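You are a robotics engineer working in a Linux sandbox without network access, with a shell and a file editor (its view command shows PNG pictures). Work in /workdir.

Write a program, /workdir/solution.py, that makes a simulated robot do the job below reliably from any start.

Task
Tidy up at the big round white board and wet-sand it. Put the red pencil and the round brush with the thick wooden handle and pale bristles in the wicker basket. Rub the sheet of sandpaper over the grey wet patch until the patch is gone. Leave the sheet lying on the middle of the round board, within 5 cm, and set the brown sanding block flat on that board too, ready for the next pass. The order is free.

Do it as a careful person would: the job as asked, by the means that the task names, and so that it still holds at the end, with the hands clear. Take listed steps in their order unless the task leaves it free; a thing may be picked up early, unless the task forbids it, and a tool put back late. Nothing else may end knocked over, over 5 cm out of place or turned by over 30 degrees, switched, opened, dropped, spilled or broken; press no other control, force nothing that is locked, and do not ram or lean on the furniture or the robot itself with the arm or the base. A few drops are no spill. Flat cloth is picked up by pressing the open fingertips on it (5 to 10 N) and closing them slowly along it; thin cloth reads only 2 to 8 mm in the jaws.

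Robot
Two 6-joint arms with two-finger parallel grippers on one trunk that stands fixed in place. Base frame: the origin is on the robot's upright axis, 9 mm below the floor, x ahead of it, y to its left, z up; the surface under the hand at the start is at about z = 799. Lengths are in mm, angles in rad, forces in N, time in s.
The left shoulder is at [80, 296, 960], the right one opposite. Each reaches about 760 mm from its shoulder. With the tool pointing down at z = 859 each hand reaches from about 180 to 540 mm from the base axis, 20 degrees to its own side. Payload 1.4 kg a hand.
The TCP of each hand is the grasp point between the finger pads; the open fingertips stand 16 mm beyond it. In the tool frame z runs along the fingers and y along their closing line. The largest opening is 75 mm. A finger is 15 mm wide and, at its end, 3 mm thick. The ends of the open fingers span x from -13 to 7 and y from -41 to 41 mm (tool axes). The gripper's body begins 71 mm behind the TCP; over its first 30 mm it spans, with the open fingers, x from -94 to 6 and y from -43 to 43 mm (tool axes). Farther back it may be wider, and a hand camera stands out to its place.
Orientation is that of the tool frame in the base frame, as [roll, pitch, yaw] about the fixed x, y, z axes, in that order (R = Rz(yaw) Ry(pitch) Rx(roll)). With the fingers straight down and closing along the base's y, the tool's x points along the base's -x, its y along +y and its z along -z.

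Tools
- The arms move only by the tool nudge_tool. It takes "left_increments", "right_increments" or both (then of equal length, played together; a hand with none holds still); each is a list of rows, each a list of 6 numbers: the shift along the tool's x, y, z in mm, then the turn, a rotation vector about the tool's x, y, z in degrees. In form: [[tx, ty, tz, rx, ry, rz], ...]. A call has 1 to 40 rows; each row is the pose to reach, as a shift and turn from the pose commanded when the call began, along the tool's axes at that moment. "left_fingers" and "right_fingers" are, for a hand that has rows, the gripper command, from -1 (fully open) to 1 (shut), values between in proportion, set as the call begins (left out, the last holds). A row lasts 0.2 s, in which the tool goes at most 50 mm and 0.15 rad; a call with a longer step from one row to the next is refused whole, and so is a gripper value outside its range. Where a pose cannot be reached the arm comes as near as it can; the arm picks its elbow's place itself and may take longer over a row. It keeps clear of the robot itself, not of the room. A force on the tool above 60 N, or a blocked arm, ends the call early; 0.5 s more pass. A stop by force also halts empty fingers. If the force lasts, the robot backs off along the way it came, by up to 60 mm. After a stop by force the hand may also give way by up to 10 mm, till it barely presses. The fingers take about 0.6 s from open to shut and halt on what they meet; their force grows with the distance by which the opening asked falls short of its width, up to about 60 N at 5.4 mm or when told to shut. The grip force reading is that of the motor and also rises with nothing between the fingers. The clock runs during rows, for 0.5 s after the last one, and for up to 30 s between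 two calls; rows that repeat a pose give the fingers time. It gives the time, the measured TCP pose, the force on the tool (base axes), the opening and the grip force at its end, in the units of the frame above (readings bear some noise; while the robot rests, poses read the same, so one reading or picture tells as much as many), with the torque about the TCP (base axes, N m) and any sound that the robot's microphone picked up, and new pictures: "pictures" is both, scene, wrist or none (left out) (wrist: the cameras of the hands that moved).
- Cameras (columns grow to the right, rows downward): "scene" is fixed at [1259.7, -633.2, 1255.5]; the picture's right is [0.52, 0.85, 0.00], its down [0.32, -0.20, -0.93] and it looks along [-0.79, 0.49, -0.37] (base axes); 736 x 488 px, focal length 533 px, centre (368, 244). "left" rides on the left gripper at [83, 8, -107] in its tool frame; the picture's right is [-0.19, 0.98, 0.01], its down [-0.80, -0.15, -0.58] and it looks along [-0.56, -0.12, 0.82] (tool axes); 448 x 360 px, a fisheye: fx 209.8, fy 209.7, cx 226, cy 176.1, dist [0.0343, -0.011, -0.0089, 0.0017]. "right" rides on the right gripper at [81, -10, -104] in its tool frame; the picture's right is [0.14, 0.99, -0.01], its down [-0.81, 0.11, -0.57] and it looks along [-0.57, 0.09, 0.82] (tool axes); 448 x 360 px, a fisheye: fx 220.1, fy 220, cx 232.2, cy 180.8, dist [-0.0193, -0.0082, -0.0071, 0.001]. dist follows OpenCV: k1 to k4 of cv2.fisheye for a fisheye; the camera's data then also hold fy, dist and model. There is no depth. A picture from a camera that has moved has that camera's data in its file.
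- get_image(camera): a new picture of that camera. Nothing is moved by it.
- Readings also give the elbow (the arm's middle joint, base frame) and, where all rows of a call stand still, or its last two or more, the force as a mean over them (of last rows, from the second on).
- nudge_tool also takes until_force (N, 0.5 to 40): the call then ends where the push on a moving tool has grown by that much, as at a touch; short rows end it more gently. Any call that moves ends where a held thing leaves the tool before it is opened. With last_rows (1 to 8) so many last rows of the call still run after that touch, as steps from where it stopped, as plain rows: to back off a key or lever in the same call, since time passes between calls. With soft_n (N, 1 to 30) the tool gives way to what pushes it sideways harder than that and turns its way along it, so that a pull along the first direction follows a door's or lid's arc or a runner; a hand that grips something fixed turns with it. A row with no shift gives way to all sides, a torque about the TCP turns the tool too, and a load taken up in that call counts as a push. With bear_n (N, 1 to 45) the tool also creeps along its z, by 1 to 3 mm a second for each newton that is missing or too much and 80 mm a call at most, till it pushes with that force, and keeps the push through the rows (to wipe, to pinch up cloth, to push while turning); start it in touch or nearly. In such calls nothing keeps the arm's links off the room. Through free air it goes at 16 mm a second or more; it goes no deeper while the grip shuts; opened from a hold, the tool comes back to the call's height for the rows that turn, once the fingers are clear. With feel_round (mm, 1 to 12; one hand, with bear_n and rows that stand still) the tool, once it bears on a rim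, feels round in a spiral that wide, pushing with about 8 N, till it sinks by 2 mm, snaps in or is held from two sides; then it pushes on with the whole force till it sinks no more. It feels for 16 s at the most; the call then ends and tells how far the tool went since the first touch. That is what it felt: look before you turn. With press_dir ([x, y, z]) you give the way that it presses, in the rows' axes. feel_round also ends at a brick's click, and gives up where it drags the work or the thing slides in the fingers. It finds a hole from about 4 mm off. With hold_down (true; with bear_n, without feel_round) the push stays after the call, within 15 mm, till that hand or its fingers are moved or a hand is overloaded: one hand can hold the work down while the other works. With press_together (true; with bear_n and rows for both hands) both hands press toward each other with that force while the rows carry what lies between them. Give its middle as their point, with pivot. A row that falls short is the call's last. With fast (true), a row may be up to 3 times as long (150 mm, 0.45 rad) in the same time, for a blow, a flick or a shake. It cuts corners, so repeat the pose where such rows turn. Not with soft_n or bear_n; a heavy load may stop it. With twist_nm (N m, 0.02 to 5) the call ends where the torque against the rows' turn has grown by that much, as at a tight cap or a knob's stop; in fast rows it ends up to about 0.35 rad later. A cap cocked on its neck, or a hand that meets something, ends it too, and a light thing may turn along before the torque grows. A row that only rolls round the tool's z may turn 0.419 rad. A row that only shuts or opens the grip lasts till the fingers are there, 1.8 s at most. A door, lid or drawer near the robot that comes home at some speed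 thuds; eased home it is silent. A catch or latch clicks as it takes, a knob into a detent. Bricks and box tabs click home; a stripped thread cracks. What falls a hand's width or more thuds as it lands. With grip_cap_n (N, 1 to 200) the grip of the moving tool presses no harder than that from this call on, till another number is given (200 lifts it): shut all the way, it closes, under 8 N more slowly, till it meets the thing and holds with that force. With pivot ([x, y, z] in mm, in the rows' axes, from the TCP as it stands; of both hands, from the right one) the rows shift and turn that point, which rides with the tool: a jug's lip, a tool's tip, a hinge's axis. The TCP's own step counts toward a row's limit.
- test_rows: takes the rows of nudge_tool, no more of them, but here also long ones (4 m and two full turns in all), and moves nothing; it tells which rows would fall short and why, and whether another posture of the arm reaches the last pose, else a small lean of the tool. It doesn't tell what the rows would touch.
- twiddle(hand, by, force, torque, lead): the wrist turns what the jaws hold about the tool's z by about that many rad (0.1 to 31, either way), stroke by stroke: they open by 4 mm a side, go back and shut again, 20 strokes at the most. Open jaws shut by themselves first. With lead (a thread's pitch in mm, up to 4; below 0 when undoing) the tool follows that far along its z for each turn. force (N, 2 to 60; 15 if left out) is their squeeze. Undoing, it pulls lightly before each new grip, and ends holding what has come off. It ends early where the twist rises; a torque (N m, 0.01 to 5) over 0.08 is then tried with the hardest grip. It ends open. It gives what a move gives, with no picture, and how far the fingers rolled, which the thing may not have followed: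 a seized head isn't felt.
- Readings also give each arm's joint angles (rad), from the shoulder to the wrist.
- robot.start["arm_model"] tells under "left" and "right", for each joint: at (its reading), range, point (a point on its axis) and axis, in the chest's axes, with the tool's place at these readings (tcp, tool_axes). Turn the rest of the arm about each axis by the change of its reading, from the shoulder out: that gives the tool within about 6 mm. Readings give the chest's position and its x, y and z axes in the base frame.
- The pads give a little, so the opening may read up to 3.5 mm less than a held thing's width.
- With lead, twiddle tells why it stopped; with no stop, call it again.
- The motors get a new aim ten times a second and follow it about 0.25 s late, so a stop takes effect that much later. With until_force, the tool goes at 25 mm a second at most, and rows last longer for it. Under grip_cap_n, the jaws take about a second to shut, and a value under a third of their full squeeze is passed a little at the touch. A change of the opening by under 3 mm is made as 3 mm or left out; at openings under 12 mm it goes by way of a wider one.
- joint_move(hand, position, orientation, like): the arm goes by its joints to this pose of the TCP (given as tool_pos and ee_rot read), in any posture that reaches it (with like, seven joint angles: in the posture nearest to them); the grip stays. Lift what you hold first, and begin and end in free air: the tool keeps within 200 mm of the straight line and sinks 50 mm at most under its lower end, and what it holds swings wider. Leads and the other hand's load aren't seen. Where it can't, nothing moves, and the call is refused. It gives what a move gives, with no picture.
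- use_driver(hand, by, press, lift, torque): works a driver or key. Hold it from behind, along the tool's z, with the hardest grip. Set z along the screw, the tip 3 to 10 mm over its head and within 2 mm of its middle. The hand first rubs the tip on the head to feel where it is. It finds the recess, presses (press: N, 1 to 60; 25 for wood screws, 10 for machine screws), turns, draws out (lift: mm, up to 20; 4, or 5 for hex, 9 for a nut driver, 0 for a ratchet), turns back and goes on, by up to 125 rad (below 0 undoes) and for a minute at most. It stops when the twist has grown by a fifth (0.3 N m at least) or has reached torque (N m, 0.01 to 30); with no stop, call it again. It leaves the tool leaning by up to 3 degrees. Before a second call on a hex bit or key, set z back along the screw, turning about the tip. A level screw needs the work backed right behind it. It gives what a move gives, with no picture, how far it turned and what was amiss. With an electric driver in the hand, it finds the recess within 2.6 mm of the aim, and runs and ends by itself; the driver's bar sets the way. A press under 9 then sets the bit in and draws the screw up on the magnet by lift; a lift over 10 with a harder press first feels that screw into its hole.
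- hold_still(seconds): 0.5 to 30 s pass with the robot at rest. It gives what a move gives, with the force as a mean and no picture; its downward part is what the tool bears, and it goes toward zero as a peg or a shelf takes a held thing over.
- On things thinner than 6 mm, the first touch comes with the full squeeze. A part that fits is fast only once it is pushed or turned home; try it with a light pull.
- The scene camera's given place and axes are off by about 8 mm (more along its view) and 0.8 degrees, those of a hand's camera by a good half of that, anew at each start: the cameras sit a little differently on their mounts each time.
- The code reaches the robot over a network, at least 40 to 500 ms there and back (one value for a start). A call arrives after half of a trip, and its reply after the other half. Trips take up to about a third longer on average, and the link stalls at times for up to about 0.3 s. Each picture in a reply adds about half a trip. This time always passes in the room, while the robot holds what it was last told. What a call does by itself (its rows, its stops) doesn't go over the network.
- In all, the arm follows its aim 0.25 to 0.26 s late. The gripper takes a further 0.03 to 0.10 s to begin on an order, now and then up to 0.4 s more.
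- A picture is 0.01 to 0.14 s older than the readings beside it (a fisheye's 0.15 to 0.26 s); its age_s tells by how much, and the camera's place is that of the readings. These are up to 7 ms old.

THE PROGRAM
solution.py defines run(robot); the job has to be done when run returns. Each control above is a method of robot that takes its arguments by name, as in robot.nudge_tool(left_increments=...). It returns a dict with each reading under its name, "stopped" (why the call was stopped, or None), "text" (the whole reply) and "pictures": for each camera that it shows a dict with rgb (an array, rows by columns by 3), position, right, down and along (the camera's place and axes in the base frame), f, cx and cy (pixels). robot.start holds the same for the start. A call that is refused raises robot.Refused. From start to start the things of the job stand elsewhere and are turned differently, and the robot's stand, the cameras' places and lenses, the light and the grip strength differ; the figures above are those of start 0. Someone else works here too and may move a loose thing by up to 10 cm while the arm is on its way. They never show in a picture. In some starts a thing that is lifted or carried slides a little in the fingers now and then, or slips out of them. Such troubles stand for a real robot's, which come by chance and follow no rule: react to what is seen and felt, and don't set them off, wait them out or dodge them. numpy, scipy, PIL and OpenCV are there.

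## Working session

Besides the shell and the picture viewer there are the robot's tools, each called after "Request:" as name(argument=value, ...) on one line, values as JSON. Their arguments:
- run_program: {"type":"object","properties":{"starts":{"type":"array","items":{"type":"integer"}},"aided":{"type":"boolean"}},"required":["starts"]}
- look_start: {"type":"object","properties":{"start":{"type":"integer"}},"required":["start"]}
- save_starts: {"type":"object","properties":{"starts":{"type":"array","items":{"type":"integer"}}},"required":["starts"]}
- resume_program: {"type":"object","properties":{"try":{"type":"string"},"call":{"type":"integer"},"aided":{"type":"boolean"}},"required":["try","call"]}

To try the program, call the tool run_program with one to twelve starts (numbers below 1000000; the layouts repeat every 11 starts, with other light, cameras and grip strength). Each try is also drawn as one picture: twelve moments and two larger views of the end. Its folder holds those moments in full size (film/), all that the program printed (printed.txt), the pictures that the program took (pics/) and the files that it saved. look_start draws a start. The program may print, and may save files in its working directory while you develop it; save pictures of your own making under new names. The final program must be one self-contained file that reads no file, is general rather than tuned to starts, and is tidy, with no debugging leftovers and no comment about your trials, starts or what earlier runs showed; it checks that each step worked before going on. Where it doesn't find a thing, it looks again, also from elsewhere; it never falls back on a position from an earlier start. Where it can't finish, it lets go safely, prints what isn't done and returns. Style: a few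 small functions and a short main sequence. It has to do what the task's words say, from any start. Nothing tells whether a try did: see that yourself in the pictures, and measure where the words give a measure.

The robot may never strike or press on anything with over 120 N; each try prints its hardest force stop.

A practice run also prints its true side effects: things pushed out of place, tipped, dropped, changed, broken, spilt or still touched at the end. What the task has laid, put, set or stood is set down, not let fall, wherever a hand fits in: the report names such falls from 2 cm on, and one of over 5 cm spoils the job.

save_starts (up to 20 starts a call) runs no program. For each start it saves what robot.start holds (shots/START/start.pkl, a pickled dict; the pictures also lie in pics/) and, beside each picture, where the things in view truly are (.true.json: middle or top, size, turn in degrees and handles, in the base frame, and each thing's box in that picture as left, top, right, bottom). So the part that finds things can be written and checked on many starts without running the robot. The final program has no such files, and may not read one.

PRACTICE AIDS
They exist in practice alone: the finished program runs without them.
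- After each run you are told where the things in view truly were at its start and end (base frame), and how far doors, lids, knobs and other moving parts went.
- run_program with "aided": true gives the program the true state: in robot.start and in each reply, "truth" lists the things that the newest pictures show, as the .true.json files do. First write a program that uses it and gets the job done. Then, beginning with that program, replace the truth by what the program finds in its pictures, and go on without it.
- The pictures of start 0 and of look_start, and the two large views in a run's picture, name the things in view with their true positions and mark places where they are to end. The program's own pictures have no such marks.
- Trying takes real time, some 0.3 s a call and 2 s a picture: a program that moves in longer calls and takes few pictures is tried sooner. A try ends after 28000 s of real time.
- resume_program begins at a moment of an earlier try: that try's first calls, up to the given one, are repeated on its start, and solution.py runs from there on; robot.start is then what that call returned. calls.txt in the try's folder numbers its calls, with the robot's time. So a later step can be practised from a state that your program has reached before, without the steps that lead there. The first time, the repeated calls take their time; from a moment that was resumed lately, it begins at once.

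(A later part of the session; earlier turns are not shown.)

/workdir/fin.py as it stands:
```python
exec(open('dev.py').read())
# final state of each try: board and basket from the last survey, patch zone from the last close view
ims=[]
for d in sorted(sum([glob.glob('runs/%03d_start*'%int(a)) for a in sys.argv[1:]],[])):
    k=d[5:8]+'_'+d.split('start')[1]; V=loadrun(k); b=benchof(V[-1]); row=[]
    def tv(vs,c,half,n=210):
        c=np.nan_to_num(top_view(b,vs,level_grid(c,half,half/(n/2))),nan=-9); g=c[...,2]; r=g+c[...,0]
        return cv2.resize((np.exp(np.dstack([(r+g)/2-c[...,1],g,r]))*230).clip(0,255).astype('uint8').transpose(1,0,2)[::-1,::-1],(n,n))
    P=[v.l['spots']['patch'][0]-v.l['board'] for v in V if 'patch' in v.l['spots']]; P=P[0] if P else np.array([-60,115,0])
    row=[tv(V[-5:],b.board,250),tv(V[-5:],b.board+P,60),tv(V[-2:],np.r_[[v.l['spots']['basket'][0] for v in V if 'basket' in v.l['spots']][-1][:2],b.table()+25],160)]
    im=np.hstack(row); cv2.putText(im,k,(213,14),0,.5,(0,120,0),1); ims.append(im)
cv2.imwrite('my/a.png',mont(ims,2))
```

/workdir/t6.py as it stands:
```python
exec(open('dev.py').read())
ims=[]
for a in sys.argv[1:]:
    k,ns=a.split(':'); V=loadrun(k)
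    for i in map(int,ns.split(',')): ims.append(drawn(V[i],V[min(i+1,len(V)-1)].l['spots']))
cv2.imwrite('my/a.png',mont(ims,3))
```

Request:
run_program(starts=[164,172,173,174,175,176,177,178,179,180,181])

```text
start 164: the program ran to its end; ended at 352 s after 194 calls; force stops 0; side effects: none; picture: runs/032_start164/film.png
truly, at the start (base frame, mm): pencil middle [445.0, -217.0, 810.0], turned 4.0 degrees; wicker basket middle [382.0, 117.0, 826.0], turned 6.0 degrees; round wax brush middle [532.0, -44.0, 799.0], turned 78.0 degrees; 220-grit sandpaper middle [318.0, -390.0, 806.0], its own corners [[374.0, -462.0, 806.0], [377.0, -322.0, 806.0], [262.0, -319.0, 806.0], [259.0, -459.0, 806.0]], 100% lying open; round board middle [433.0, -367.0, 793.0], turned 84.0 degrees; sanding block middle [297.0, -97.0, 796.0], turned 168.0 degrees; wood primer tin lid middle [471.0, 315.0, 881.0], turned 42.0 degrees; wax tin middle [414.0, 354.0, 913.0], turned 76.0 degrees; wood primer tin middle [471.0, 315.0, 830.0], turned 42.0 degrees; wax tin lid middle [414.0, 354.0, 945.0], turned 76.0 degrees; top coat tin lid middle [395.0, 392.0, 881.0], turned 64.0 degrees; top coat tin middle [395.0, 392.0, 830.0], turned 64.0 degrees; teal paint jar lid middle [549.0, 364.0, 837.0], turned 61.0 degrees; teal paint jar middle [549.0, 364.0, 811.0], turned 61.0 degrees; dark wax jar lid middle [442.0, 483.0, 852.0], turned -109.0 degrees; spray bottle middle [646.0, 90.0, 857.0], turned 84.0 degrees
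truly, at the end (base frame, mm): pencil middle [376.0, 109.0, 806.0], turned 146.0 degrees; wicker basket middle [370.0, 117.0, 826.0], turned 4.0 degrees; round wax brush middle [370.0, 118.0, 819.0], turned 25.0 degrees; 220-grit sandpaper middle [434.0, -363.0, 806.0], its own corners [[504.0, -420.0, 806.0], [477.0, -283.0, 806.0], [364.0, -305.0, 806.0], [391.0, -443.0, 806.0]], 100% lying open; round board middle [433.0, -367.0, 793.0], turned 84.0 degrees; sanding block middle [326.0, -473.0, 821.0], turned 134.0 degrees; wax tin lid middle [414.0, 354.0, 945.0], turned 76.0 degrees; wax tin middle [414.0, 354.0, 913.0], turned 76.0 degrees; top coat tin lid middle [395.0, 392.0, 881.0], turned 64.0 degrees; top coat tin middle [395.0, 392.0, 830.0], turned 64.0 degrees; dark wax jar lid middle [442.0, 483.0, 852.0], turned -109.0 degrees; wood primer tin lid middle [471.0, 315.0, 881.0], turned 42.0 degrees; dark wax jar middle [442.0, 483.0, 819.0], turned -109.0 degrees; wood primer tin middle [471.0, 315.0, 830.0], turned 42.0 degrees; teal paint jar lid middle [549.0, 364.0, 837.0], turned 61.0 degrees; teal paint jar middle [549.0, 364.0, 811.0], turned 61.0 degrees
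truly, parts that move: dryer heat switch slides from 0 (shut) to 14 (open) mm: 14 at the start, 14 to 14 on the way, 14 at the end; dryer speed switch slides from 0 (shut) to 14 (open) mm: 0 at the start, 0 to 0 on the way, 0 at the end; spray trigger turns from 0 (shut) to 18 (open) degrees: -0 at the start, -0 to -0 on the way, -0 at the end
Done: put the pencil in the basket
Done: put the round brush in the basket
Done: sand the wet patch away
Done: leave the sheet on the middle of the board
Done: set the sanding block on the board

start 172: the program ran to its end; ended at 317 s after 187 calls; force stops 0; side effects: none; picture: runs/032_start172/film.png
truly, at the start (base frame, mm): pencil middle [504.0, -128.0, 825.0], turned 24.0 degrees; wicker basket middle [348.0, 150.0, 842.0], turned -12.0 degrees; round wax brush middle [572.0, 26.0, 815.0], turned -97.0 degrees; 220-grit sandpaper middle [387.0, -343.0, 822.0], its own corners [[452.0, -407.0, 822.0], [437.0, -268.0, 822.0], [323.0, -280.0, 822.0], [337.0, -419.0, 822.0]], 100% lying open; round board middle [499.0, -306.0, 809.0], turned 92.0 degrees; sanding block middle [329.0, -52.0, 812.0], turned -173.0 degrees; wood primer tin lid middle [450.0, 376.0, 897.0], turned 50.0 degrees; wood primer tin middle [450.0, 376.0, 846.0], turned 50.0 degrees; wax tin middle [388.0, 408.0, 929.0], turned 84.0 degrees; wax tin lid middle [388.0, 408.0, 961.0], turned 84.0 degrees; top coat tin middle [365.0, 443.0, 846.0], turned 72.0 degrees; spray bottle middle [651.0, 175.0, 873.0], turned 92.0 degrees; teal paint jar lid middle [530.0, 509.0, 853.0], turned 81.0 degrees; spray head middle [660.0, 175.0, 960.0], turned 92.0 degrees; teal paint jar middle [530.0, 509.0, 827.0], turned 81.0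 degrees; spray trigger middle [686.0, 176.0, 940.0], turned to -0.0 degrees (shut 0.0, open 18.0)
truly, at the end (base frame, mm): pencil middle [343.0, 164.0, 822.0], turned -34.0 degrees; wicker basket middle [347.0, 151.0, 842.0], turned -12.0 degrees; round wax brush middle [338.0, 147.0, 835.0], turned -30.0 degrees; 220-grit sandpaper middle [490.0, -301.0, 822.0], its own corners [[534.0, -380.0, 822.0], [559.0, -243.0, 822.0], [446.0, -222.0, 822.0], [421.0, -360.0, 822.0]], 100% lying open; round board middle [499.0, -306.0, 809.0], turned 92.0 degrees; sanding block middle [498.0, -453.0, 837.0], turned 179.0 degrees; wax tin lid middle [388.0, 408.0, 961.0], turned 84.0 degrees; wax tin middle [388.0, 408.0, 929.0], turned 84.0 degrees; top coat tin lid middle [365.0, 443.0, 897.0], turned 72.0 degrees; dark wax jar lid middle [354.0, 536.0, 864.0], turned -126.0 degrees; wood primer tin lid middle [450.0, 376.0, 897.0], turned 50.0 degrees; top coat tin middle [365.0, 443.0, 846.0], turned 72.0 degrees; dark wax jar middle [354.0, 536.0, 832.0], turned -126.0 degrees; wood primer tin middle [450.0, 376.0, 846.0], turned 50.0 degrees; teal paint jar lid middle [530.0, 509.0, 853.0], turned 81.0 degrees; teal paint jar middle [530.0, 509.0, 827.0], turned 81.0 degrees
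truly, parts that move: spray trigger turns from 0 (shut) to 18 (open) degrees: -0 at the start, -0 to -0 on the way, -0 at the end; dryer heat switch slides from 0 (shut) to 14 (open) mm: 14 at the start, 14 to 14 on the way, 14 at the end; dryer speed switch slides from 0 (shut) to 14 (open) mm: 0 at the start, 0 to 0 on the way, 0 at the end
Done: put the pencil in the basket
Done: put the round brush in the basket
Done: sand the wet patch away
Done: leave the sheet on the middle of the board
Done: set the sanding block on the board

start 173: the program ran to its end; ended at 447 s after 237 calls; force stops 0; side effects: none; picture: runs/032_start173/film.png
truly, at the start (base frame, mm): pencil middle [459.0, -381.0, 818.0], turned -23.0 degrees; wicker basket middle [378.0, -51.0, 835.0], turned 79.0 degrees; round wax brush middle [566.0, -247.0, 808.0], turned 89.0 degrees; 220-grit sandpaper middle [336.0, -577.0, 815.0], its own corners [[393.0, -647.0, 814.0], [394.0, -507.0, 814.0], [279.0, -507.0, 814.0], [278.0, -647.0, 814.0]], 100% lying open; round board middle [451.0, -551.0, 801.0], turned 86.0 degrees; sanding block middle [319.0, -255.0, 804.0], turned 172.0 degrees; dark wax jar lid middle [481.0, 320.0, 863.0], turned -93.0 degrees; top coat tin lid middle [395.0, 207.0, 889.0], turned 66.0 degrees; dark wax jar middle [481.0, 320.0, 828.0], turned -93.0 degrees; top coat tin middle [395.0, 207.0, 838.0], turned 66.0 degrees; wax tin middle [415.0, 170.0, 921.0], turned 78.0 degrees; wax tin lid middle [415.0, 170.0, 954.0], turned 78.0 degrees; wood primer tin lid middle [473.0, 131.0, 889.0], turned 44.0 degrees; wood primer tin middle [473.0, 131.0, 838.0], turned 44.0 degrees; teal paint jar lid middle [548.0, 179.0, 845.0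], turned 92.0 degrees; teal paint jar middle [548.0, 179.0, 819.0], turned 92.0 degrees
truly, at the end (base frame, mm): pencil middle [382.0, -50.0, 817.0], turned 4.0 degrees; wicker basket middle [380.0, -50.0, 835.0], turned 81.0 degrees; round wax brush middle [377.0, -67.0, 831.0], turned -180.0 degrees; 220-grit sandpaper middle [444.0, -551.0, 814.0], its own corners [[494.0, -626.0, 814.0], [508.0, -487.0, 814.0], [394.0, -475.0, 814.0], [379.0, -615.0, 814.0]], 100% lying open; round board middle [451.0, -551.0, 801.0], turned 86.0 degrees; sanding block middle [556.0, -447.0, 829.0], turned 133.0 degrees; dark wax jar lid middle [481.0, 320.0, 863.0], turned -93.0 degrees; top coat tin lid middle [395.0, 207.0, 889.0], turned 66.0 degrees; wax tin lid middle [415.0, 170.0, 954.0], turned 78.0 degrees; wax tin middle [415.0, 170.0, 921.0], turned 78.0 degrees; dark wax jar middle [481.0, 320.0, 828.0], turned -93.0 degrees; top coat tin middle [395.0, 207.0, 838.0], turned 66.0 degrees; cotton rag middle [408.0, 604.0, 790.0], its own corners [[525.0, 484.0, 790.0], [527.0, 709.0, 792.0], [306.0, 715.0, 790.0], [303.0, 490.0, 790.0]], 100% lying open; wood primer tin lid middle [473.0, 131.0, 889.0], turned 44.0 degrees; wood primer tin middle [473.0, 131.0, 838.0], turned 44.0 degrees; white paint jar lid middle [645.0, 414.0, 876.0], turned 120.0 degrees
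truly, parts that move: dryer heat switch slides from 0 (shut) to 14 (open) mm: 14 at the start, 14 to 14 on the way, 14 at the end; dryer speed switch slides from 0 (shut) to 14 (open) mm: 0 at the start, 0 to 0 on the way, 0 at the end; spray trigger turns from 0 (shut) to 18 (open) degrees: -0 at the start, -0 to -0 on the way, -0 at the end
Looking again: the block was not found
Looking again: the block was not found
Done: put the pencil in the basket
Done: put the round brush in the basket
Done: sand the wet patch away
Done: leave the sheet on the middle of the board
Done: set the sanding block on the board

start 174: the program ran to its end; ended at 326 s after 179 calls; force stops 0; side effects: none; picture: runs/032_start174/film.png
truly, at the start (base frame, mm): pencil middle [553.0, -103.0, 822.0], turned -176.0 degrees; wicker basket middle [414.0, 211.0, 839.0], turned 95.0 degrees; round wax brush middle [612.0, 98.0, 812.0], turned 79.0 degrees; 220-grit sandpaper middle [458.0, -290.0, 819.0], its own corners [[526.0, -350.0, 819.0], [503.0, -212.0, 819.0], [389.0, -231.0, 819.0], [413.0, -369.0, 819.0]], 100% lying open; round board middle [566.0, -245.0, 806.0], turned 96.0 degrees; sanding block middle [359.0, 1.0, 808.0], turned -160.0 degrees; wood primer tin lid middle [471.0, 431.0, 894.0], turned 54.0 degrees; wood primer tin middle [471.0, 431.0, 843.0], turned 54.0 degrees; wax tin middle [407.0, 459.0, 926.0], turned 88.0 degrees; spray bottle middle [685.0, 245.0, 870.0], turned 96.0 degrees; spray head middle [695.0, 246.0, 956.0], turned 96.0 degrees; top coat tin middle [381.0, 492.0, 843.0], turned 76.0 degrees; teal paint jar lid middle [531.0, 526.0, 850.0], turned 139.0 degrees; teal paint jar middle [531.0, 526.0, 824.0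], turned 139.0 degrees; spray trigger middle [720.0, 248.0, 937.0], turned to -0.0 degrees (shut 0.0, open 18.0); dryer heat switch middle [501.0, -525.0, 813.0], slid to 14.0 (shut 0.0, open 14.0)
truly, at the end (base frame, mm): pencil middle [417.0, 212.0, 822.0], turned -62.0 degrees; wicker basket middle [413.0, 212.0, 839.0], turned 95.0 degrees; round wax brush middle [412.0, 200.0, 836.0], turned 145.0 degrees; 220-grit sandpaper middle [557.0, -243.0, 819.0], its own corners [[607.0, -319.0, 819.0], [622.0, -180.0, 819.0], [507.0, -168.0, 819.0], [493.0, -307.0, 819.0]], 100% lying open; round board middle [566.0, -245.0, 806.0], turned 96.0 degrees; sanding block middle [565.0, -393.0, 833.0], turned 179.0 degrees; wax tin lid middle [407.0, 459.0, 958.0], turned 88.0 degrees; wax tin middle [407.0, 459.0, 926.0], turned 88.0 degrees; top coat tin lid middle [381.0, 492.0, 894.0], turned 76.0 degrees; wood primer tin lid middle [471.0, 431.0, 894.0], turned 54.0 degrees; top coat tin middle [381.0, 492.0, 843.0], turned 76.0 degrees; wood primer tin middle [471.0, 431.0, 843.0], turned 54.0 degrees; dark wax jar lid middle [432.0, 592.0, 861.0], turned -76.0 degrees; dark wax jar middle [432.0, 592.0, 829.0], turned -76.0 degrees; teal paint jar lid middle [531.0, 526.0, 850.0], turned 139.0 degrees; white paint jar lid middle [547.0, 721.0, 881.0], turned 121.0 degrees
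truly, parts that move: spray trigger turns from 0 (shut) to 18 (open) degrees: -0 at the start, -0 to -0 on the way, -0 at the end; dryer heat switch slides from 0 (shut) to 14 (open) mm: 14 at the start, 14 to 14 on the way, 14 at the end; dryer speed switch slides from 0 (shut) to 14 (open) mm: 0 at the start, 0 to 0 on the way, 0 at the end
Done: put the pencil in the basket
Done: put the round brush in the basket
Done: sand the wet patch away
Done: leave the sheet on the middle of the board
Done: set the sanding block on the board

start 175: the program ran to its end; ended at 290 s after 193 calls; force stops 0; side effects: none; picture: runs/032_start175/film.png
truly, at the start (base frame, mm): pencil middle [445.0, -217.0, 810.0], turned 4.0 degrees; wicker basket middle [382.0, 117.0, 826.0], turned 6.0 degrees; round wax brush middle [532.0, -43.0, 799.0], turned 78.0 degrees; 220-grit sandpaper middle [318.0, -390.0, 806.0], its own corners [[374.0, -462.0, 806.0], [377.0, -322.0, 806.0], [262.0, -319.0, 806.0], [259.0, -459.0, 806.0]], 100% lying open; round board middle [433.0, -367.0, 793.0], turned 84.0 degrees; sanding block middle [297.0, -97.0, 796.0], turned 168.0 degrees; wood primer tin lid middle [471.0, 315.0, 881.0], turned 42.0 degrees; wax tin middle [414.0, 354.0, 913.0], turned 76.0 degrees; wood primer tin middle [471.0, 315.0, 830.0], turned 42.0 degrees; wax tin lid middle [414.0, 354.0, 945.0], turned 76.0 degrees; top coat tin lid middle [395.0, 392.0, 881.0], turned 64.0 degrees; top coat tin middle [395.0, 392.0, 830.0], turned 64.0 degrees; teal paint jar lid middle [549.0, 364.0, 837.0], turned 61.0 degrees; teal paint jar middle [549.0, 364.0, 811.0], turned 61.0 degrees; dark wax jar lid middle [442.0, 483.0, 852.0], turned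 -109.0 degrees; dark wax jar middle [442.0, 483.0, 819.0], turned -109.0 degrees
truly, at the end (base frame, mm): pencil middle [367.0, 115.0, 807.0], turned 155.0 degrees; wicker basket middle [381.0, 117.0, 826.0], turned 5.0 degrees; round wax brush middle [374.0, 116.0, 820.0], turned 74.0 degrees; 220-grit sandpaper middle [432.0, -365.0, 806.0], its own corners [[506.0, -417.0, 806.0], [469.0, -282.0, 806.0], [358.0, -313.0, 806.0], [396.0, -448.0, 806.0]], 100% lying open; round board middle [433.0, -367.0, 793.0], turned 84.0 degrees; sanding block middle [393.0, -512.0, 821.0], turned 164.0 degrees; wax tin lid middle [414.0, 354.0, 945.0], turned 76.0 degrees; wax tin middle [414.0, 354.0, 913.0], turned 76.0 degrees; top coat tin lid middle [395.0, 392.0, 881.0], turned 64.0 degrees; top coat tin middle [395.0, 392.0, 830.0], turned 64.0 degrees; dark wax jar lid middle [442.0, 483.0, 852.0], turned -109.0 degrees; wood primer tin lid middle [471.0, 315.0, 881.0], turned 42.0 degrees; dark wax jar middle [442.0, 483.0, 819.0], turned -109.0 degrees; wood primer tin middle [471.0, 315.0, 830.0], turned 42.0 degrees; teal paint jar lid middle [549.0, 364.0, 837.0], turned 61.0 degrees; teal paint jar middle [549.0, 364.0, 811.0], turned 61.0 degrees
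truly, parts that move: dryer speed switch slides from 0 (shut) to 14 (open) mm: 0 at the start, 0 to 0 on the way, 0 at the end; spray trigger turns from 0 (shut) to 18 (open) degrees: -0 at the start, -0 to -0 on the way, -0 at the end; dryer heat switch slides from 0 (shut) to 14 (open) mm: 14 at the start, 14 to 14 on the way, 14 at the end
Done: put the pencil in the basket
Done: put the round brush in the basket
Done: sand the wet patch away
Done: leave the sheet on the middle of the board
Done: set the sanding block on the board

start 176: the program ran to its end; ended at 317 s after 175 calls; force stops 0; side effects: none; picture: runs/032_start176/film.png
truly, at the start (base frame, mm): pencil middle [544.0, -111.0, 828.0], turned 9.0 degrees; wicker basket middle [392.0, 159.0, 845.0], turned 98.0 degrees; round wax brush middle [556.0, 47.0, 818.0], turned -92.0 degrees; 220-grit sandpaper middle [426.0, -341.0, 825.0], its own corners [[494.0, -402.0, 824.0], [472.0, -263.0, 824.0], [358.0, -281.0, 824.0], [380.0, -420.0, 824.0]], 100% lying open; round board middle [535.0, -298.0, 811.0], turned 95.0 degrees; sanding block middle [352.0, -46.0, 814.0], turned -160.0 degrees; wood primer tin lid middle [449.0, 380.0, 899.0], turned 53.0 degrees; wood primer tin middle [449.0, 380.0, 848.0], turned 53.0 degrees; wax tin middle [385.0, 408.0, 931.0], turned 87.0 degrees; wax tin lid middle [385.0, 408.0, 964.0], turned 87.0 degrees; top coat tin lid middle [360.0, 442.0, 899.0], turned 75.0 degrees; top coat tin middle [360.0, 442.0, 848.0], turned 75.0 degrees; spray bottle middle [661.0, 190.0, 875.0], turned 95.0 degrees; teal paint jar lid middle [518.0, 478.0, 855.0], turned 108.0 degrees; dryer heat switch middle [466.0, -576.0, 819.0],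 slid to 14.0 (shut 0.0, open 14.0); spray head middle [670.0, 191.0, 962.0], turned 95.0 degrees
truly, at the end (base frame, mm): pencil middle [407.0, 171.0, 825.0], turned 136.0 degrees; wicker basket middle [391.0, 169.0, 845.0], turned 98.0 degrees; round wax brush middle [384.0, 181.0, 836.0], turned -89.0 degrees; 220-grit sandpaper middle [527.0, -293.0, 824.0], its own corners [[588.0, -360.0, 824.0], [581.0, -220.0, 824.0], [466.0, -226.0, 824.0], [473.0, -365.0, 824.0]], 100% lying open; round board middle [535.0, -298.0, 811.0], turned 95.0 degrees; sanding block middle [535.0, -448.0, 839.0], turned -178.0 degrees; wax tin lid middle [385.0, 408.0, 964.0], turned 87.0 degrees; wax tin middle [385.0, 408.0, 931.0], turned 87.0 degrees; top coat tin lid middle [360.0, 442.0, 899.0], turned 75.0 degrees; dark wax jar lid middle [351.0, 544.0, 874.0], turned -104.0 degrees; wood primer tin lid middle [449.0, 380.0, 899.0], turned 53.0 degrees; top coat tin middle [360.0, 442.0, 848.0], turned 75.0 degrees; dark wax jar middle [351.0, 544.0, 839.0], turned -104.0 degrees; wood primer tin middle [449.0, 380.0, 848.0], turned 53.0 degrees; teal paint jar lid middle [518.0, 478.0, 855.0], turned 108.0 degrees; teal paint jar middle [518.0, 478.0, 829.0], turned 108.0 degrees
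truly, parts that move: dryer heat switch slides from 0 (shut) to 14 (open) mm: 14 at the start, 14 to 14 on the way, 14 at the end; spray trigger turns from 0 (shut) to 18 (open) degrees: -0 at the start, -0 to -0 on the way, -0 at the end; dryer speed switch slides from 0 (shut) to 14 (open) mm: 0 at the start, 0 to 0 on the way, 0 at the end
Done: put the pencil in the basket
Done: put the round brush in the basket
Done: sand the wet patch away
Done: leave the sheet on the middle of the board
Done: set the sanding block on the board

start 177: the program ran to its end; ended at 306 s after 196 calls; force stops 0; side effects: none; picture: runs/032_start177/film.png
truly, at the start (base frame, mm): pencil middle [495.0, -595.0, 822.0], turned -2.0 degrees; wicker basket middle [423.0, -253.0, 839.0], turned 89.0 degrees; round wax brush middle [523.0, -451.0, 812.0], turned 164.0 degrees; 220-grit sandpaper middle [361.0, -761.0, 819.0], its own corners [[416.0, -832.0, 819.0], [421.0, -693.0, 819.0], [306.0, -689.0, 819.0], [301.0, -829.0, 819.0]], 100% lying open; round board middle [476.0, -738.0, 806.0], turned 84.0 degrees; sanding block middle [336.0, -444.0, 808.0], turned -179.0 degrees; cotton rag middle [466.0, 418.0, 794.0], its own corners [[579.0, 295.0, 794.0], [588.0, 520.0, 796.0], [367.0, 532.0, 794.0], [358.0, 307.0, 794.0]], 100% lying open; dark wax jar lid middle [483.0, 124.0, 861.0], turned -125.0 degrees; dark wax jar middle [483.0, 124.0, 829.0], turned -125.0 degrees; white paint jar lid middle [643.0, 221.0, 881.0], turned 55.0 degrees; white paint jar middle [643.0, 221.0, 839.0], turned 55.0 degrees; top coat tin lid middle [442.0, 22.0, 893.0], turned 64.0 degrees; top coat tin middle [442.0, 22.0, 843.0], turned 64.0 degrees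; rinse pot middle [672.0, 424.0, 847.0], turned 84.0 degrees; wax tin middle [460.0, -16.0, 925.0], turned 76.0 degrees; wax tin lid middle [460.0, -16.0, 958.0], turned 76.0 degrees
truly, at the end (base frame, mm): pencil middle [427.0, -266.0, 823.0], turned 46.0 degrees; wicker basket middle [423.0, -253.0, 839.0], turned 89.0 degrees; round wax brush middle [428.0, -237.0, 830.0], turned -153.0 degrees; 220-grit sandpaper middle [465.0, -722.0, 819.0], its own corners [[528.0, -786.0, 819.0], [516.0, -647.0, 819.0], [401.0, -657.0, 819.0], [414.0, -797.0, 819.0]], 100% lying open; round board middle [476.0, -738.0, 806.0], turned 84.0 degrees; sanding block middle [312.0, -744.0, 833.0], turned 91.0 degrees; wax tin lid middle [460.0, -16.0, 958.0], turned 76.0 degrees; wax tin middle [460.0, -16.0, 925.0], turned 76.0 degrees; top coat tin lid middle [442.0, 22.0, 893.0], turned 64.0 degrees; wood primer tin lid middle [518.0, -56.0, 893.0], turned 42.0 degrees; top coat tin middle [442.0, 22.0, 843.0], turned 64.0 degrees; wood primer tin middle [518.0, -56.0, 843.0], turned 42.0 degrees; cotton rag middle [466.0, 418.0, 794.0], its own corners [[579.0, 295.0, 794.0], [588.0, 520.0, 796.0], [367.0, 532.0, 794.0], [358.0, 307.0, 794.0]], 100% lying open; dark wax jar lid middle [483.0, 124.0, 861.0], turned -125.0 degrees; dark wax jar middle [483.0, 124.0, 829.0], turned -125.0 degrees; teal paint jar lid middle [595.0, 21.0, 850.0], turned 83.0 degrees
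truly, parts that move: spray trigger turns from 0 (shut) to 18 (open) degrees: -0 at the start, -0 to -0 on the way, -0 at the end; dryer heat switch slides from 0 (shut) to 14 (open) mm: 14 at the start, 14 to 14 on the way, 14 at the end; dryer speed switch slides from 0 (shut) to 14 (open) mm: 0 at the start, 0 to 0 on the way, 0 at the end
Done: put the pencil in the basket
Done: put the round brush in the basket
Done: sand the wet patch away
Done: leave the sheet on the middle of the board
Done: set the sanding block on the board

start 178: the program ran to its end; ended at 302 s after 179 calls; force stops 0; side effects: none; picture: runs/032_start178/film.png
truly, at the start (base frame, mm): pencil middle [537.0, -139.0, 824.0], turned -161.0 degrees; wicker basket middle [406.0, 170.0, 841.0], turned 103.0 degrees; round wax brush middle [604.0, 22.0, 814.0], turned 84.0 degrees; 220-grit sandpaper middle [433.0, -354.0, 821.0], its own corners [[500.0, -416.0, 820.0], [481.0, -277.0, 820.0], [367.0, -292.0, 820.0], [386.0, -431.0, 820.0]], 100% lying open; round board middle [543.0, -313.0, 807.0], turned 94.0 degrees; sanding block middle [366.0, -49.0, 810.0], turned 177.0 degrees; wood primer tin lid middle [473.0, 367.0, 895.0], turned 52.0 degrees; wood primer tin middle [473.0, 367.0, 844.0], turned 52.0 degrees; wax tin middle [410.0, 397.0, 927.0], turned 86.0 degrees; wax tin lid middle [410.0, 397.0, 960.0], turned 86.0 degrees; top coat tin lid middle [386.0, 431.0, 895.0], turned 74.0 degrees; top coat tin middle [386.0, 431.0, 844.0], turned 74.0 degrees; teal paint jar lid middle [540.0, 461.0, 851.0], turned 130.0 degrees; teal paint jar middle [540.0, 461.0, 825.0], turned 130.0 degrees; spray bottle middle [681.0, 173.0, 871.0], turned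 94.0 degrees; dryer heat switch middle [468.0, -589.0, 815.0], slid to 14.0 (shut 0.0, open 14.0)
truly, at the end (base frame, mm): pencil middle [383.0, 180.0, 821.0], turned 129.0 degrees; wicker basket middle [390.0, 171.0, 841.0], turned 100.0 degrees; round wax brush middle [398.0, 166.0, 834.0], turned -147.0 degrees; 220-grit sandpaper middle [538.0, -309.0, 820.0], its own corners [[627.0, -325.0, 820.0], [536.0, -218.0, 820.0], [448.0, -293.0, 820.0], [539.0, -399.0, 820.0]], 100% lying open; round board middle [543.0, -313.0, 807.0], turned 94.0 degrees; sanding block middle [467.0, -443.0, 835.0], turned 150.0 degrees; wax tin lid middle [410.0, 397.0, 960.0], turned 86.0 degrees; wax tin middle [410.0, 397.0, 927.0], turned 86.0 degrees; top coat tin lid middle [386.0, 431.0, 895.0], turned 74.0 degrees; top coat tin middle [386.0, 431.0, 844.0], turned 74.0 degrees; wood primer tin lid middle [473.0, 367.0, 895.0], turned 52.0 degrees; dark wax jar lid middle [471.0, 534.0, 863.0], turned -96.0 degrees; wood primer tin middle [473.0, 367.0, 844.0], turned 52.0 degrees; teal paint jar lid middle [540.0, 461.0, 851.0], turned 130.0 degrees; white paint jar lid middle [565.0, 717.0, 882.0], turned 130.0 degrees; white paint jar middle [565.0, 717.0, 841.0], turned 130.0 degrees
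truly, parts that move: dryer heat switch slides from 0 (shut) to 14 (open) mm: 14 at the start, 14 to 14 on the way, 14 at the end; spray trigger turns from 0 (shut) to 18 (open) degrees: -0 at the start, -0 to -0 on the way, -0 at the end; dryer speed switch slides from 0 (shut) to 14 (open) mm: 0 at the start, 0 to 0 on the way, 0 at the end
Done: put the pencil in the basket
Done: put the round brush in the basket
Done: sand the wet patch away
Done: leave the sheet on the middle of the board
Done: set the sanding block on the board

start 179: the program ran to its end; ended at 373 s after 187 calls; force stops 0; side effects: none; picture: runs/032_start179/film.png
truly, at the start (base frame, mm): pencil middle [463.0, -210.0, 822.0], turned -11.0 degrees; wicker basket middle [349.0, 119.0, 838.0], turned 80.0 degrees; round wax brush middle [545.0, -28.0, 811.0], turned -89.0 degrees; 220-grit sandpaper middle [341.0, -403.0, 818.0], its own corners [[402.0, -470.0, 818.0], [394.0, -330.0, 818.0], [279.0, -337.0, 818.0], [287.0, -477.0, 818.0]], 100% lying open; round board middle [453.0, -370.0, 805.0], turned 89.0 degrees; sanding block middle [269.0, -95.0, 808.0], turned -1.0 degrees; wood primer tin lid middle [433.0, 313.0, 893.0], turned 47.0 degrees; teal paint jar lid middle [500.0, 370.0, 849.0], turned 84.0 degrees; wood primer tin middle [433.0, 313.0, 842.0], turned 47.0 degrees; teal paint jar middle [500.0, 370.0, 823.0], turned 84.0 degrees; wax tin middle [372.0, 347.0, 925.0], turned 81.0 degrees; wax tin lid middle [372.0, 347.0, 958.0], turned 81.0 degrees; dark wax jar lid middle [428.0, 496.0, 861.0], turned -97.0 degrees; dark wax jar middle [428.0, 496.0, 829.0], turned -97.0 degrees; spray bottle middle [626.0, 104.0, 869.0], turned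 89.0 degrees; spray head middle [635.0, 104.0, 956.0], turned 89.0 degrees
truly, at the end (base frame, mm): pencil middle [343.0, 126.0, 821.0], turned -46.0 degrees; wicker basket middle [343.0, 121.0, 838.0], turned 81.0 degrees; round wax brush middle [345.0, 121.0, 835.0], turned -147.0 degrees; 220-grit sandpaper middle [436.0, -365.0, 818.0], its own corners [[500.0, -430.0, 818.0], [488.0, -290.0, 818.0], [373.0, -300.0, 818.0], [385.0, -440.0, 818.0]], 100% lying open; round board middle [453.0, -370.0, 805.0], turned 89.0 degrees; sanding block middle [455.0, -518.0, 833.0], turned 0.0 degrees; wax tin lid middle [372.0, 347.0, 958.0], turned 81.0 degrees; top coat tin lid middle [350.0, 383.0, 893.0], turned 69.0 degrees; wax tin middle [372.0, 347.0, 925.0], turned 81.0 degrees; top coat tin middle [350.0, 383.0, 842.0], turned 69.0 degrees; dark wax jar lid middle [428.0, 496.0, 861.0], turned -97.0 degrees; wood primer tin lid middle [433.0, 313.0, 893.0], turned 47.0 degrees; dark wax jar middle [428.0, 496.0, 829.0], turned -97.0 degrees; wood primer tin middle [433.0, 313.0, 842.0], turned 47.0 degrees; teal paint jar lid middle [500.0, 370.0, 849.0], turned 84.0 degrees; teal paint jar middle [500.0, 370.0, 823.0], turned 84.0 degrees
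truly, parts that move: spray trigger turns from 0 (shut) to 18 (open) degrees: -0 at the start, -0 to -0 on the way, -0 at the end; dryer heat switch slides from 0 (shut) to 14 (open) mm: 14 at the start, 14 to 14 on the way, 14 at the end; dryer speed switch slides from 0 (shut) to 14 (open) mm: 0 at the start, 0 to 0 on the way, 0 at the end
Done: put the pencil in the basket
Done: put the round brush in the basket
Done: sand the wet patch away
Done: leave the sheet on the middle of the board
Done: set the sanding block on the board

start 180: the program ran to its end; ended at 286 s after 175 calls; force stops 0; side effects: none; picture: runs/032_start180/film.png
truly, at the start (base frame, mm): pencil middle [511.0, -191.0, 823.0], turned 156.0 degrees; wicker basket middle [367.0, 125.0, 840.0], turned 87.0 degrees; round wax brush middle [565.0, -26.0, 813.0], turned 79.0 degrees; 220-grit sandpaper middle [363.0, -387.0, 820.0], its own corners [[424.0, -454.0, 819.0], [417.0, -314.0, 819.0], [302.0, -320.0, 819.0], [309.0, -459.0, 819.0]], 100% lying open; round board middle [476.0, -355.0, 806.0], turned 89.0 degrees; sanding block middle [323.0, -84.0, 809.0], turned 175.0 degrees; wax tin middle [404.0, 363.0, 926.0], turned 81.0 degrees; wax tin lid middle [403.0, 363.0, 959.0], turned 81.0 degrees; top coat tin lid middle [382.0, 400.0, 894.0], turned 69.0 degrees; top coat tin middle [382.0, 400.0, 843.0], turned 69.0 degrees; wood primer tin lid middle [464.0, 328.0, 894.0], turned 47.0 degrees; wood primer tin middle [464.0, 328.0, 843.0], turned 47.0 degrees; teal paint jar lid middle [559.0, 418.0, 850.0], turned 71.0 degrees; dark wax jar lid middle [480.0, 505.0, 861.0], turned -162.0 degrees; teal paint jar middle [559.0, 418.0, 824.0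], turned 71.0 degrees; dark wax jar middle [480.0, 505.0, 830.0], turned -162.0 degrees
truly, at the end (base frame, mm): pencil middle [377.0, 141.0, 821.0], turned -26.0 degrees; wicker basket middle [358.0, 131.0, 840.0], turned 87.0 degrees; round wax brush middle [355.0, 134.0, 831.0], turned -42.0 degrees; 220-grit sandpaper middle [456.0, -346.0, 819.0], its own corners [[510.0, -418.0, 819.0], [516.0, -278.0, 819.0], [401.0, -274.0, 819.0], [395.0, -414.0, 819.0]], 100% lying open; round board middle [476.0, -355.0, 806.0], turned 89.0 degrees; sanding block middle [476.0, -506.0, 834.0], turned 180.0 degrees; wax tin lid middle [403.0, 363.0, 959.0], turned 81.0 degrees; wax tin middle [404.0, 363.0, 926.0], turned 81.0 degrees; top coat tin lid middle [382.0, 400.0, 894.0], turned 69.0 degrees; top coat tin middle [382.0, 400.0, 843.0], turned 69.0 degrees; wood primer tin lid middle [464.0, 328.0, 894.0], turned 47.0 degrees; dark wax jar lid middle [480.0, 505.0, 861.0], turned -162.0 degrees; wood primer tin middle [464.0, 328.0, 843.0], turned 47.0 degrees; dark wax jar middle [480.0, 505.0, 830.0], turned -162.0 degrees; teal paint jar lid middle [559.0, 418.0, 850.0], turned 71.0 degrees; teal paint jar middle [559.0, 418.0, 824.0], turned 71.0 degrees
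truly, parts that move: dryer heat switch slides from 0 (shut) to 14 (open) mm: 14 at the start, 14 to 14 on the way, 14 at the end; dryer speed switch slides from 0 (shut) to 14 (open) mm: 0 at the start, 0 to 0 on the way, 0 at the end; spray trigger turns from 0 (shut) to 18 (open) degrees: -0 at the start, -0 to -0 on the way, -0 at the end
Done: put the pencil in the basket
Done: put the round brush in the basket
Done: sand the wet patch away
Done: leave the sheet on the middle of the board
Done: set the sanding block on the board

start 181: the program ran to its end; ended at 431 s after 210 calls; force stops 0; side effects: none; picture: runs/032_start181/film.png
truly, at the start (base frame, mm): pencil middle [522.0, -239.0, 828.0], turned -146.0 degrees; wicker basket middle [427.0, 73.0, 845.0], turned 96.0 degrees; round wax brush middle [609.0, -40.0, 818.0], turned 79.0 degrees; 220-grit sandpaper middle [381.0, -415.0, 825.0], its own corners [[439.0, -484.0, 825.0], [439.0, -344.0, 825.0], [324.0, -345.0, 825.0], [324.0, -485.0, 825.0]], 100% lying open; round board middle [496.0, -388.0, 812.0], turned 86.0 degrees; sanding block middle [350.0, -110.0, 814.0], turned 166.0 degrees; top coat tin middle [435.0, 370.0, 849.0], turned 66.0 degrees; wax tin middle [455.0, 333.0, 931.0], turned 78.0 degrees; wax tin lid middle [455.0, 333.0, 964.0], turned 78.0 degrees; wood primer tin lid middle [514.0, 295.0, 899.0], turned 44.0 degrees; wood primer tin middle [514.0, 295.0, 849.0], turned 44.0 degrees; dark wax jar lid middle [495.0, 476.0, 864.0], turned -91.0 degrees; dark wax jar middle [495.0, 476.0, 834.0], turned -91.0 degrees; teal paint jar lid middle [602.0, 407.0, 856.0], turned 103.0 degrees; teal paint jar middle [602.0, 407.0, 830.0],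 turned 103.0 degrees; dryer heat switch middle [385.0, -653.0, 819.0], slid to 14.0 (shut 0.0, open 14.0)
truly, at the end (base frame, mm): pencil middle [420.0, 82.0, 828.0], turned -61.0 degrees; wicker basket middle [423.0, 82.0, 845.0], turned 95.0 degrees; round wax brush middle [426.0, 76.0, 842.0], turned 31.0 degrees; 220-grit sandpaper middle [480.0, -377.0, 825.0], its own corners [[526.0, -455.0, 825.0], [547.0, -317.0, 825.0], [433.0, -300.0, 825.0], [412.0, -438.0, 825.0]], 100% lying open; round board middle [496.0, -388.0, 812.0], turned 86.0 degrees; sanding block middle [457.0, -537.0, 839.0], turned 165.0 degrees; wax tin lid middle [455.0, 333.0, 964.0], turned 78.0 degrees; top coat tin lid middle [435.0, 370.0, 899.0], turned 66.0 degrees; wax tin middle [455.0, 333.0, 931.0], turned 78.0 degrees; top coat tin middle [435.0, 370.0, 849.0], turned 66.0 degrees; dark wax jar lid middle [495.0, 476.0, 864.0], turned -91.0 degrees; wood primer tin lid middle [514.0, 295.0, 899.0], turned 44.0 degrees; dark wax jar middle [495.0, 476.0, 834.0], turned -91.0 degrees; wood primer tin middle [514.0, 295.0, 849.0], turned 44.0 degrees
truly, parts that move: dryer heat switch slides from 0 (shut) to 14 (open) mm: 14 at the start, 14 to 14 on the way, 14 at the end; dryer speed switch slides from 0 (shut) to 14 (open) mm: 0 at the start, 0 to 0 on the way, 0 at the end; spray trigger turns from 0 (shut) to 18 (open) degrees: -0 at the start, -0 to -0 on the way, -0 at the end
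Looking again: stopped in row 7 (right hand): the held thing left the tool; the commanded pose is now the measured one
Done: put the pencil in the basket
Done: put the round brush in the basket
Done: sand the wet patch away
Done: leave the sheet on the middle of the board
Done: set the sanding block on the board
```

```bash
cd /workdir && python3 fin.py 32; echo 173; grep -E "search block|TROUBLE|home_in |find_patch" runs/032_start173/out.txt | grep "^#" | cut -c1-170; echo 181; grep -B8 -A22 "left the tool" runs/032_start181/out.txt | grep -v "fit_rim\|sweep" | cut -c1-220;  grep "^# home_in" runs/032_start181/out.txt
```

```text
173
# search block v2 reach 520 fit 0.61 [ 313.1 -255.2  799.2] 172 from centre [-95.   46.9]
# find_patch Disc(p=array([ 383.9, -437.2,  809.2]), radius=31.34303855895996)
# home_in pencil right cost 0.0 [ 457.8 -382.4  825.2] zaxis [  0.  -0. -57.] pitch 0 draw None
# home_in brush right cost 0.2 [ 563.8 -254.7  800.2] zaxis [ -0.  -0. -57.] pitch 0 draw None
# find_patch None
# search block v32 reach 140 fit 0.57 [ 316.  -252.4  799.2] -7 from centre [2.8 2.8]
# search block v33 reach 140 fit 0.40 NONE
# home_in TROUBLE the block was not found
# search block v36 reach 520 fit 0.38 NONE
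# find_patch None
# find_patch None
# search block v47 reach 520 fit 0.43 [ 287.6 -181.7  797.7] 174 from centre [-121.6  121.6]
# find_patch None
# search block v52 reach 140 fit 0.42 [ 252.  -178.6  797.7] 176 from centre [-35.6   3.1]
# search block v53 reach 140 fit 0.41 [ 295.1 -180.5  797.7] 172 from centre [43.1 -1.9]
# home_in block right cost 15.3 [ 263.  -186.4  826.2] zaxis [ 21.8  15.4 -50.3] pitch 20 draw [ 12.2 -68.9   0. ]
# search block v54 reach 140 fit 0.61 [ 309.8 -239.7  797.7] 171 from centre [2.5 9.7]
# search block v55 reach 140 fit 0.56 [ 311.  -236.3  797.7] 174 from centre [1.2 3.4]
# home_in block right cost 6.3 [ 288.6 -236.4  810.7] zaxis [ 10.8   8.7 -55.3] pitch 10 draw None
# search block v57 reach 140 fit 0.75 [ 552.3 -450.7  822.7] 133 from centre [ 0.6 -1.2]
# search block v60 reach 520 fit 0.70 [ 547.4 -445.6  825.6] 133 from centre [ 138.4 -144.1]
# find_patch None
181
  r do_chores/carry/fetch/pick/sink t114 [597.1 -80.4 841.2] e [1.  1.8 8.9] F [1.5, 1.6, 1.9] w 64.0 
  r do_chores/carry/fetch/pick/sink t115 [595.3 -82.1 831.8] e [-0.7  0.7  4.4] F [1.6, 1.4, 1.1] w 64.0 
  r do_chores/carry/fetch/pick/sink t116 [595.6 -81.5 827.8] e [-1.6  1.3  5.4] F [1.9, 1.4, 0.9] w 64.0 
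  r do_chores/carry/fetch/pick/sink t117 [597.1 -81.8 825.1] e [-1.5  1.3  7.7] F [-7.6, -2.1, 1.8] w 64.0 
  r do_chores/carry/fetch/pick/sink t118 [597.3 -81.9 824.8] e [-2.2  1.5 12.4] F [-3.7, -1.4, 2.3] w 64.0 
  r do_chores/carry/fetch/pick/sink t119 [597.4 -82.  824.7] e [-2.1  1.4 17.2] F [-4.6, -1.4, 5.1] w 64.0 
  r do_chores/carry/fetch/pick/grip t122 [598.3 -79.8 821.6] e [-1.2  3.5 14.2] F [3.0, 1.7, 5.7] w 29.6 
  r do_chores/carry/fetch/pick t124 [585.9 -82.8 842.1] e [ -5.5  -1.9 -17.8] F [4.0, 1.4, -3.3] w 29.6 
  r do_chores/carry/deliver/travel t126 [596.8 -79.9 983.5] e [ 157.1 -122.9   34.5] F [-3.3, -1.1, 0.5] w 0.0 ['stopped in row 7 (right hand): the held thing left the tool; the commanded pose is now the measured one']
  r clear_hands/rise t128 [ 597.4  -80.3 1007.6] e [  0.8  -0.3 -21.7] F [4.8, 2.1, 1.3] w 0.0 
  r survey/park t132 [ 293.2 -423.6 1047.2] e [ 4.9  1.3 -2. ] F [4.8, -2.6, 3.3] w 0.0 
# lens_error [-0.8 -0.2  1.1]
  l survey/park t144 [ 291.5  424.9 1047.9] e [ 3.2  0.3 -1.1] F [4.4, 1.1, 2.9] w 75.0 
# lens_error [ 0.2  0.  -0.5]
# find_board [ 488.3 -388.1  822.7]
# home_in pencil right cost 0.3 [ 475.8 -278.8  835.7] zaxis [  0.   0. -57.] pitch 0 draw None
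# home_in brush right cost 8.7 [599.2 -82.3 814.6] zaxis [ 13.1  22.1 -50.9] pitch 25 draw None
# home_in brush right cost 4.6 [626.6 -77.1 819.9] zaxis [ 26.4   7.8 -49.9] pitch 15 draw None
# home_in block right cost 2.5 [ 345.6 -108.7  825.2] zaxis [  7.4   8.2 -55.9] pitch 5 draw None
```

View /workdir/my/a.png

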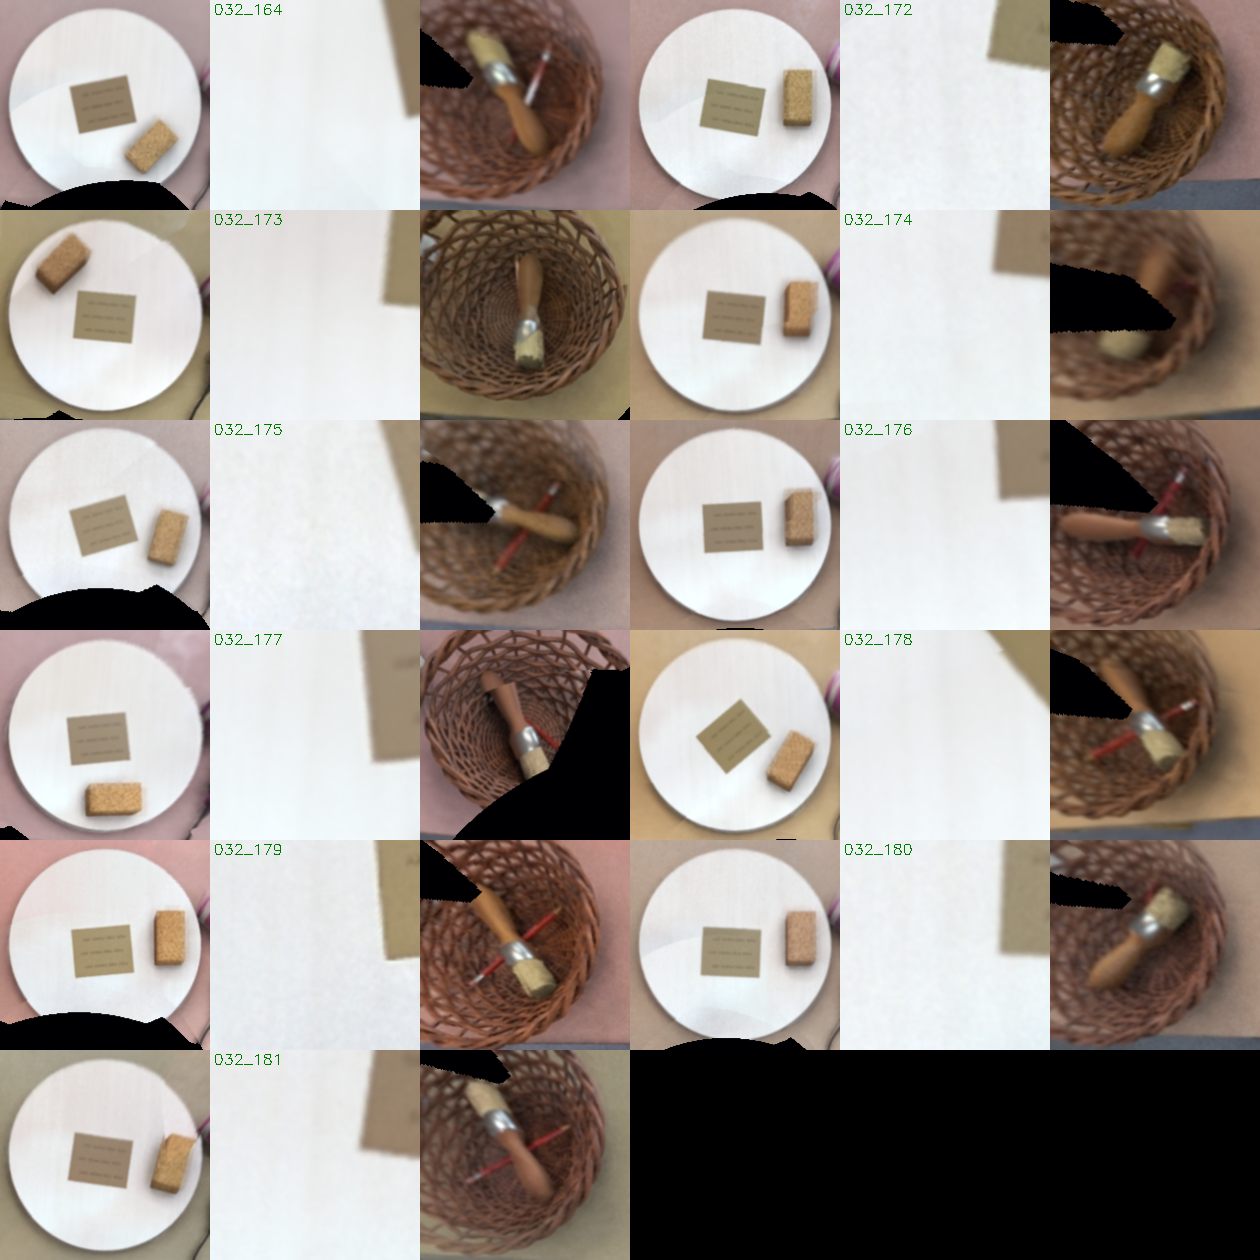

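```bash
cd /workdir && python3 t6.py 32_173:33,38,40,49,52,53
```

```text
(no output)
```

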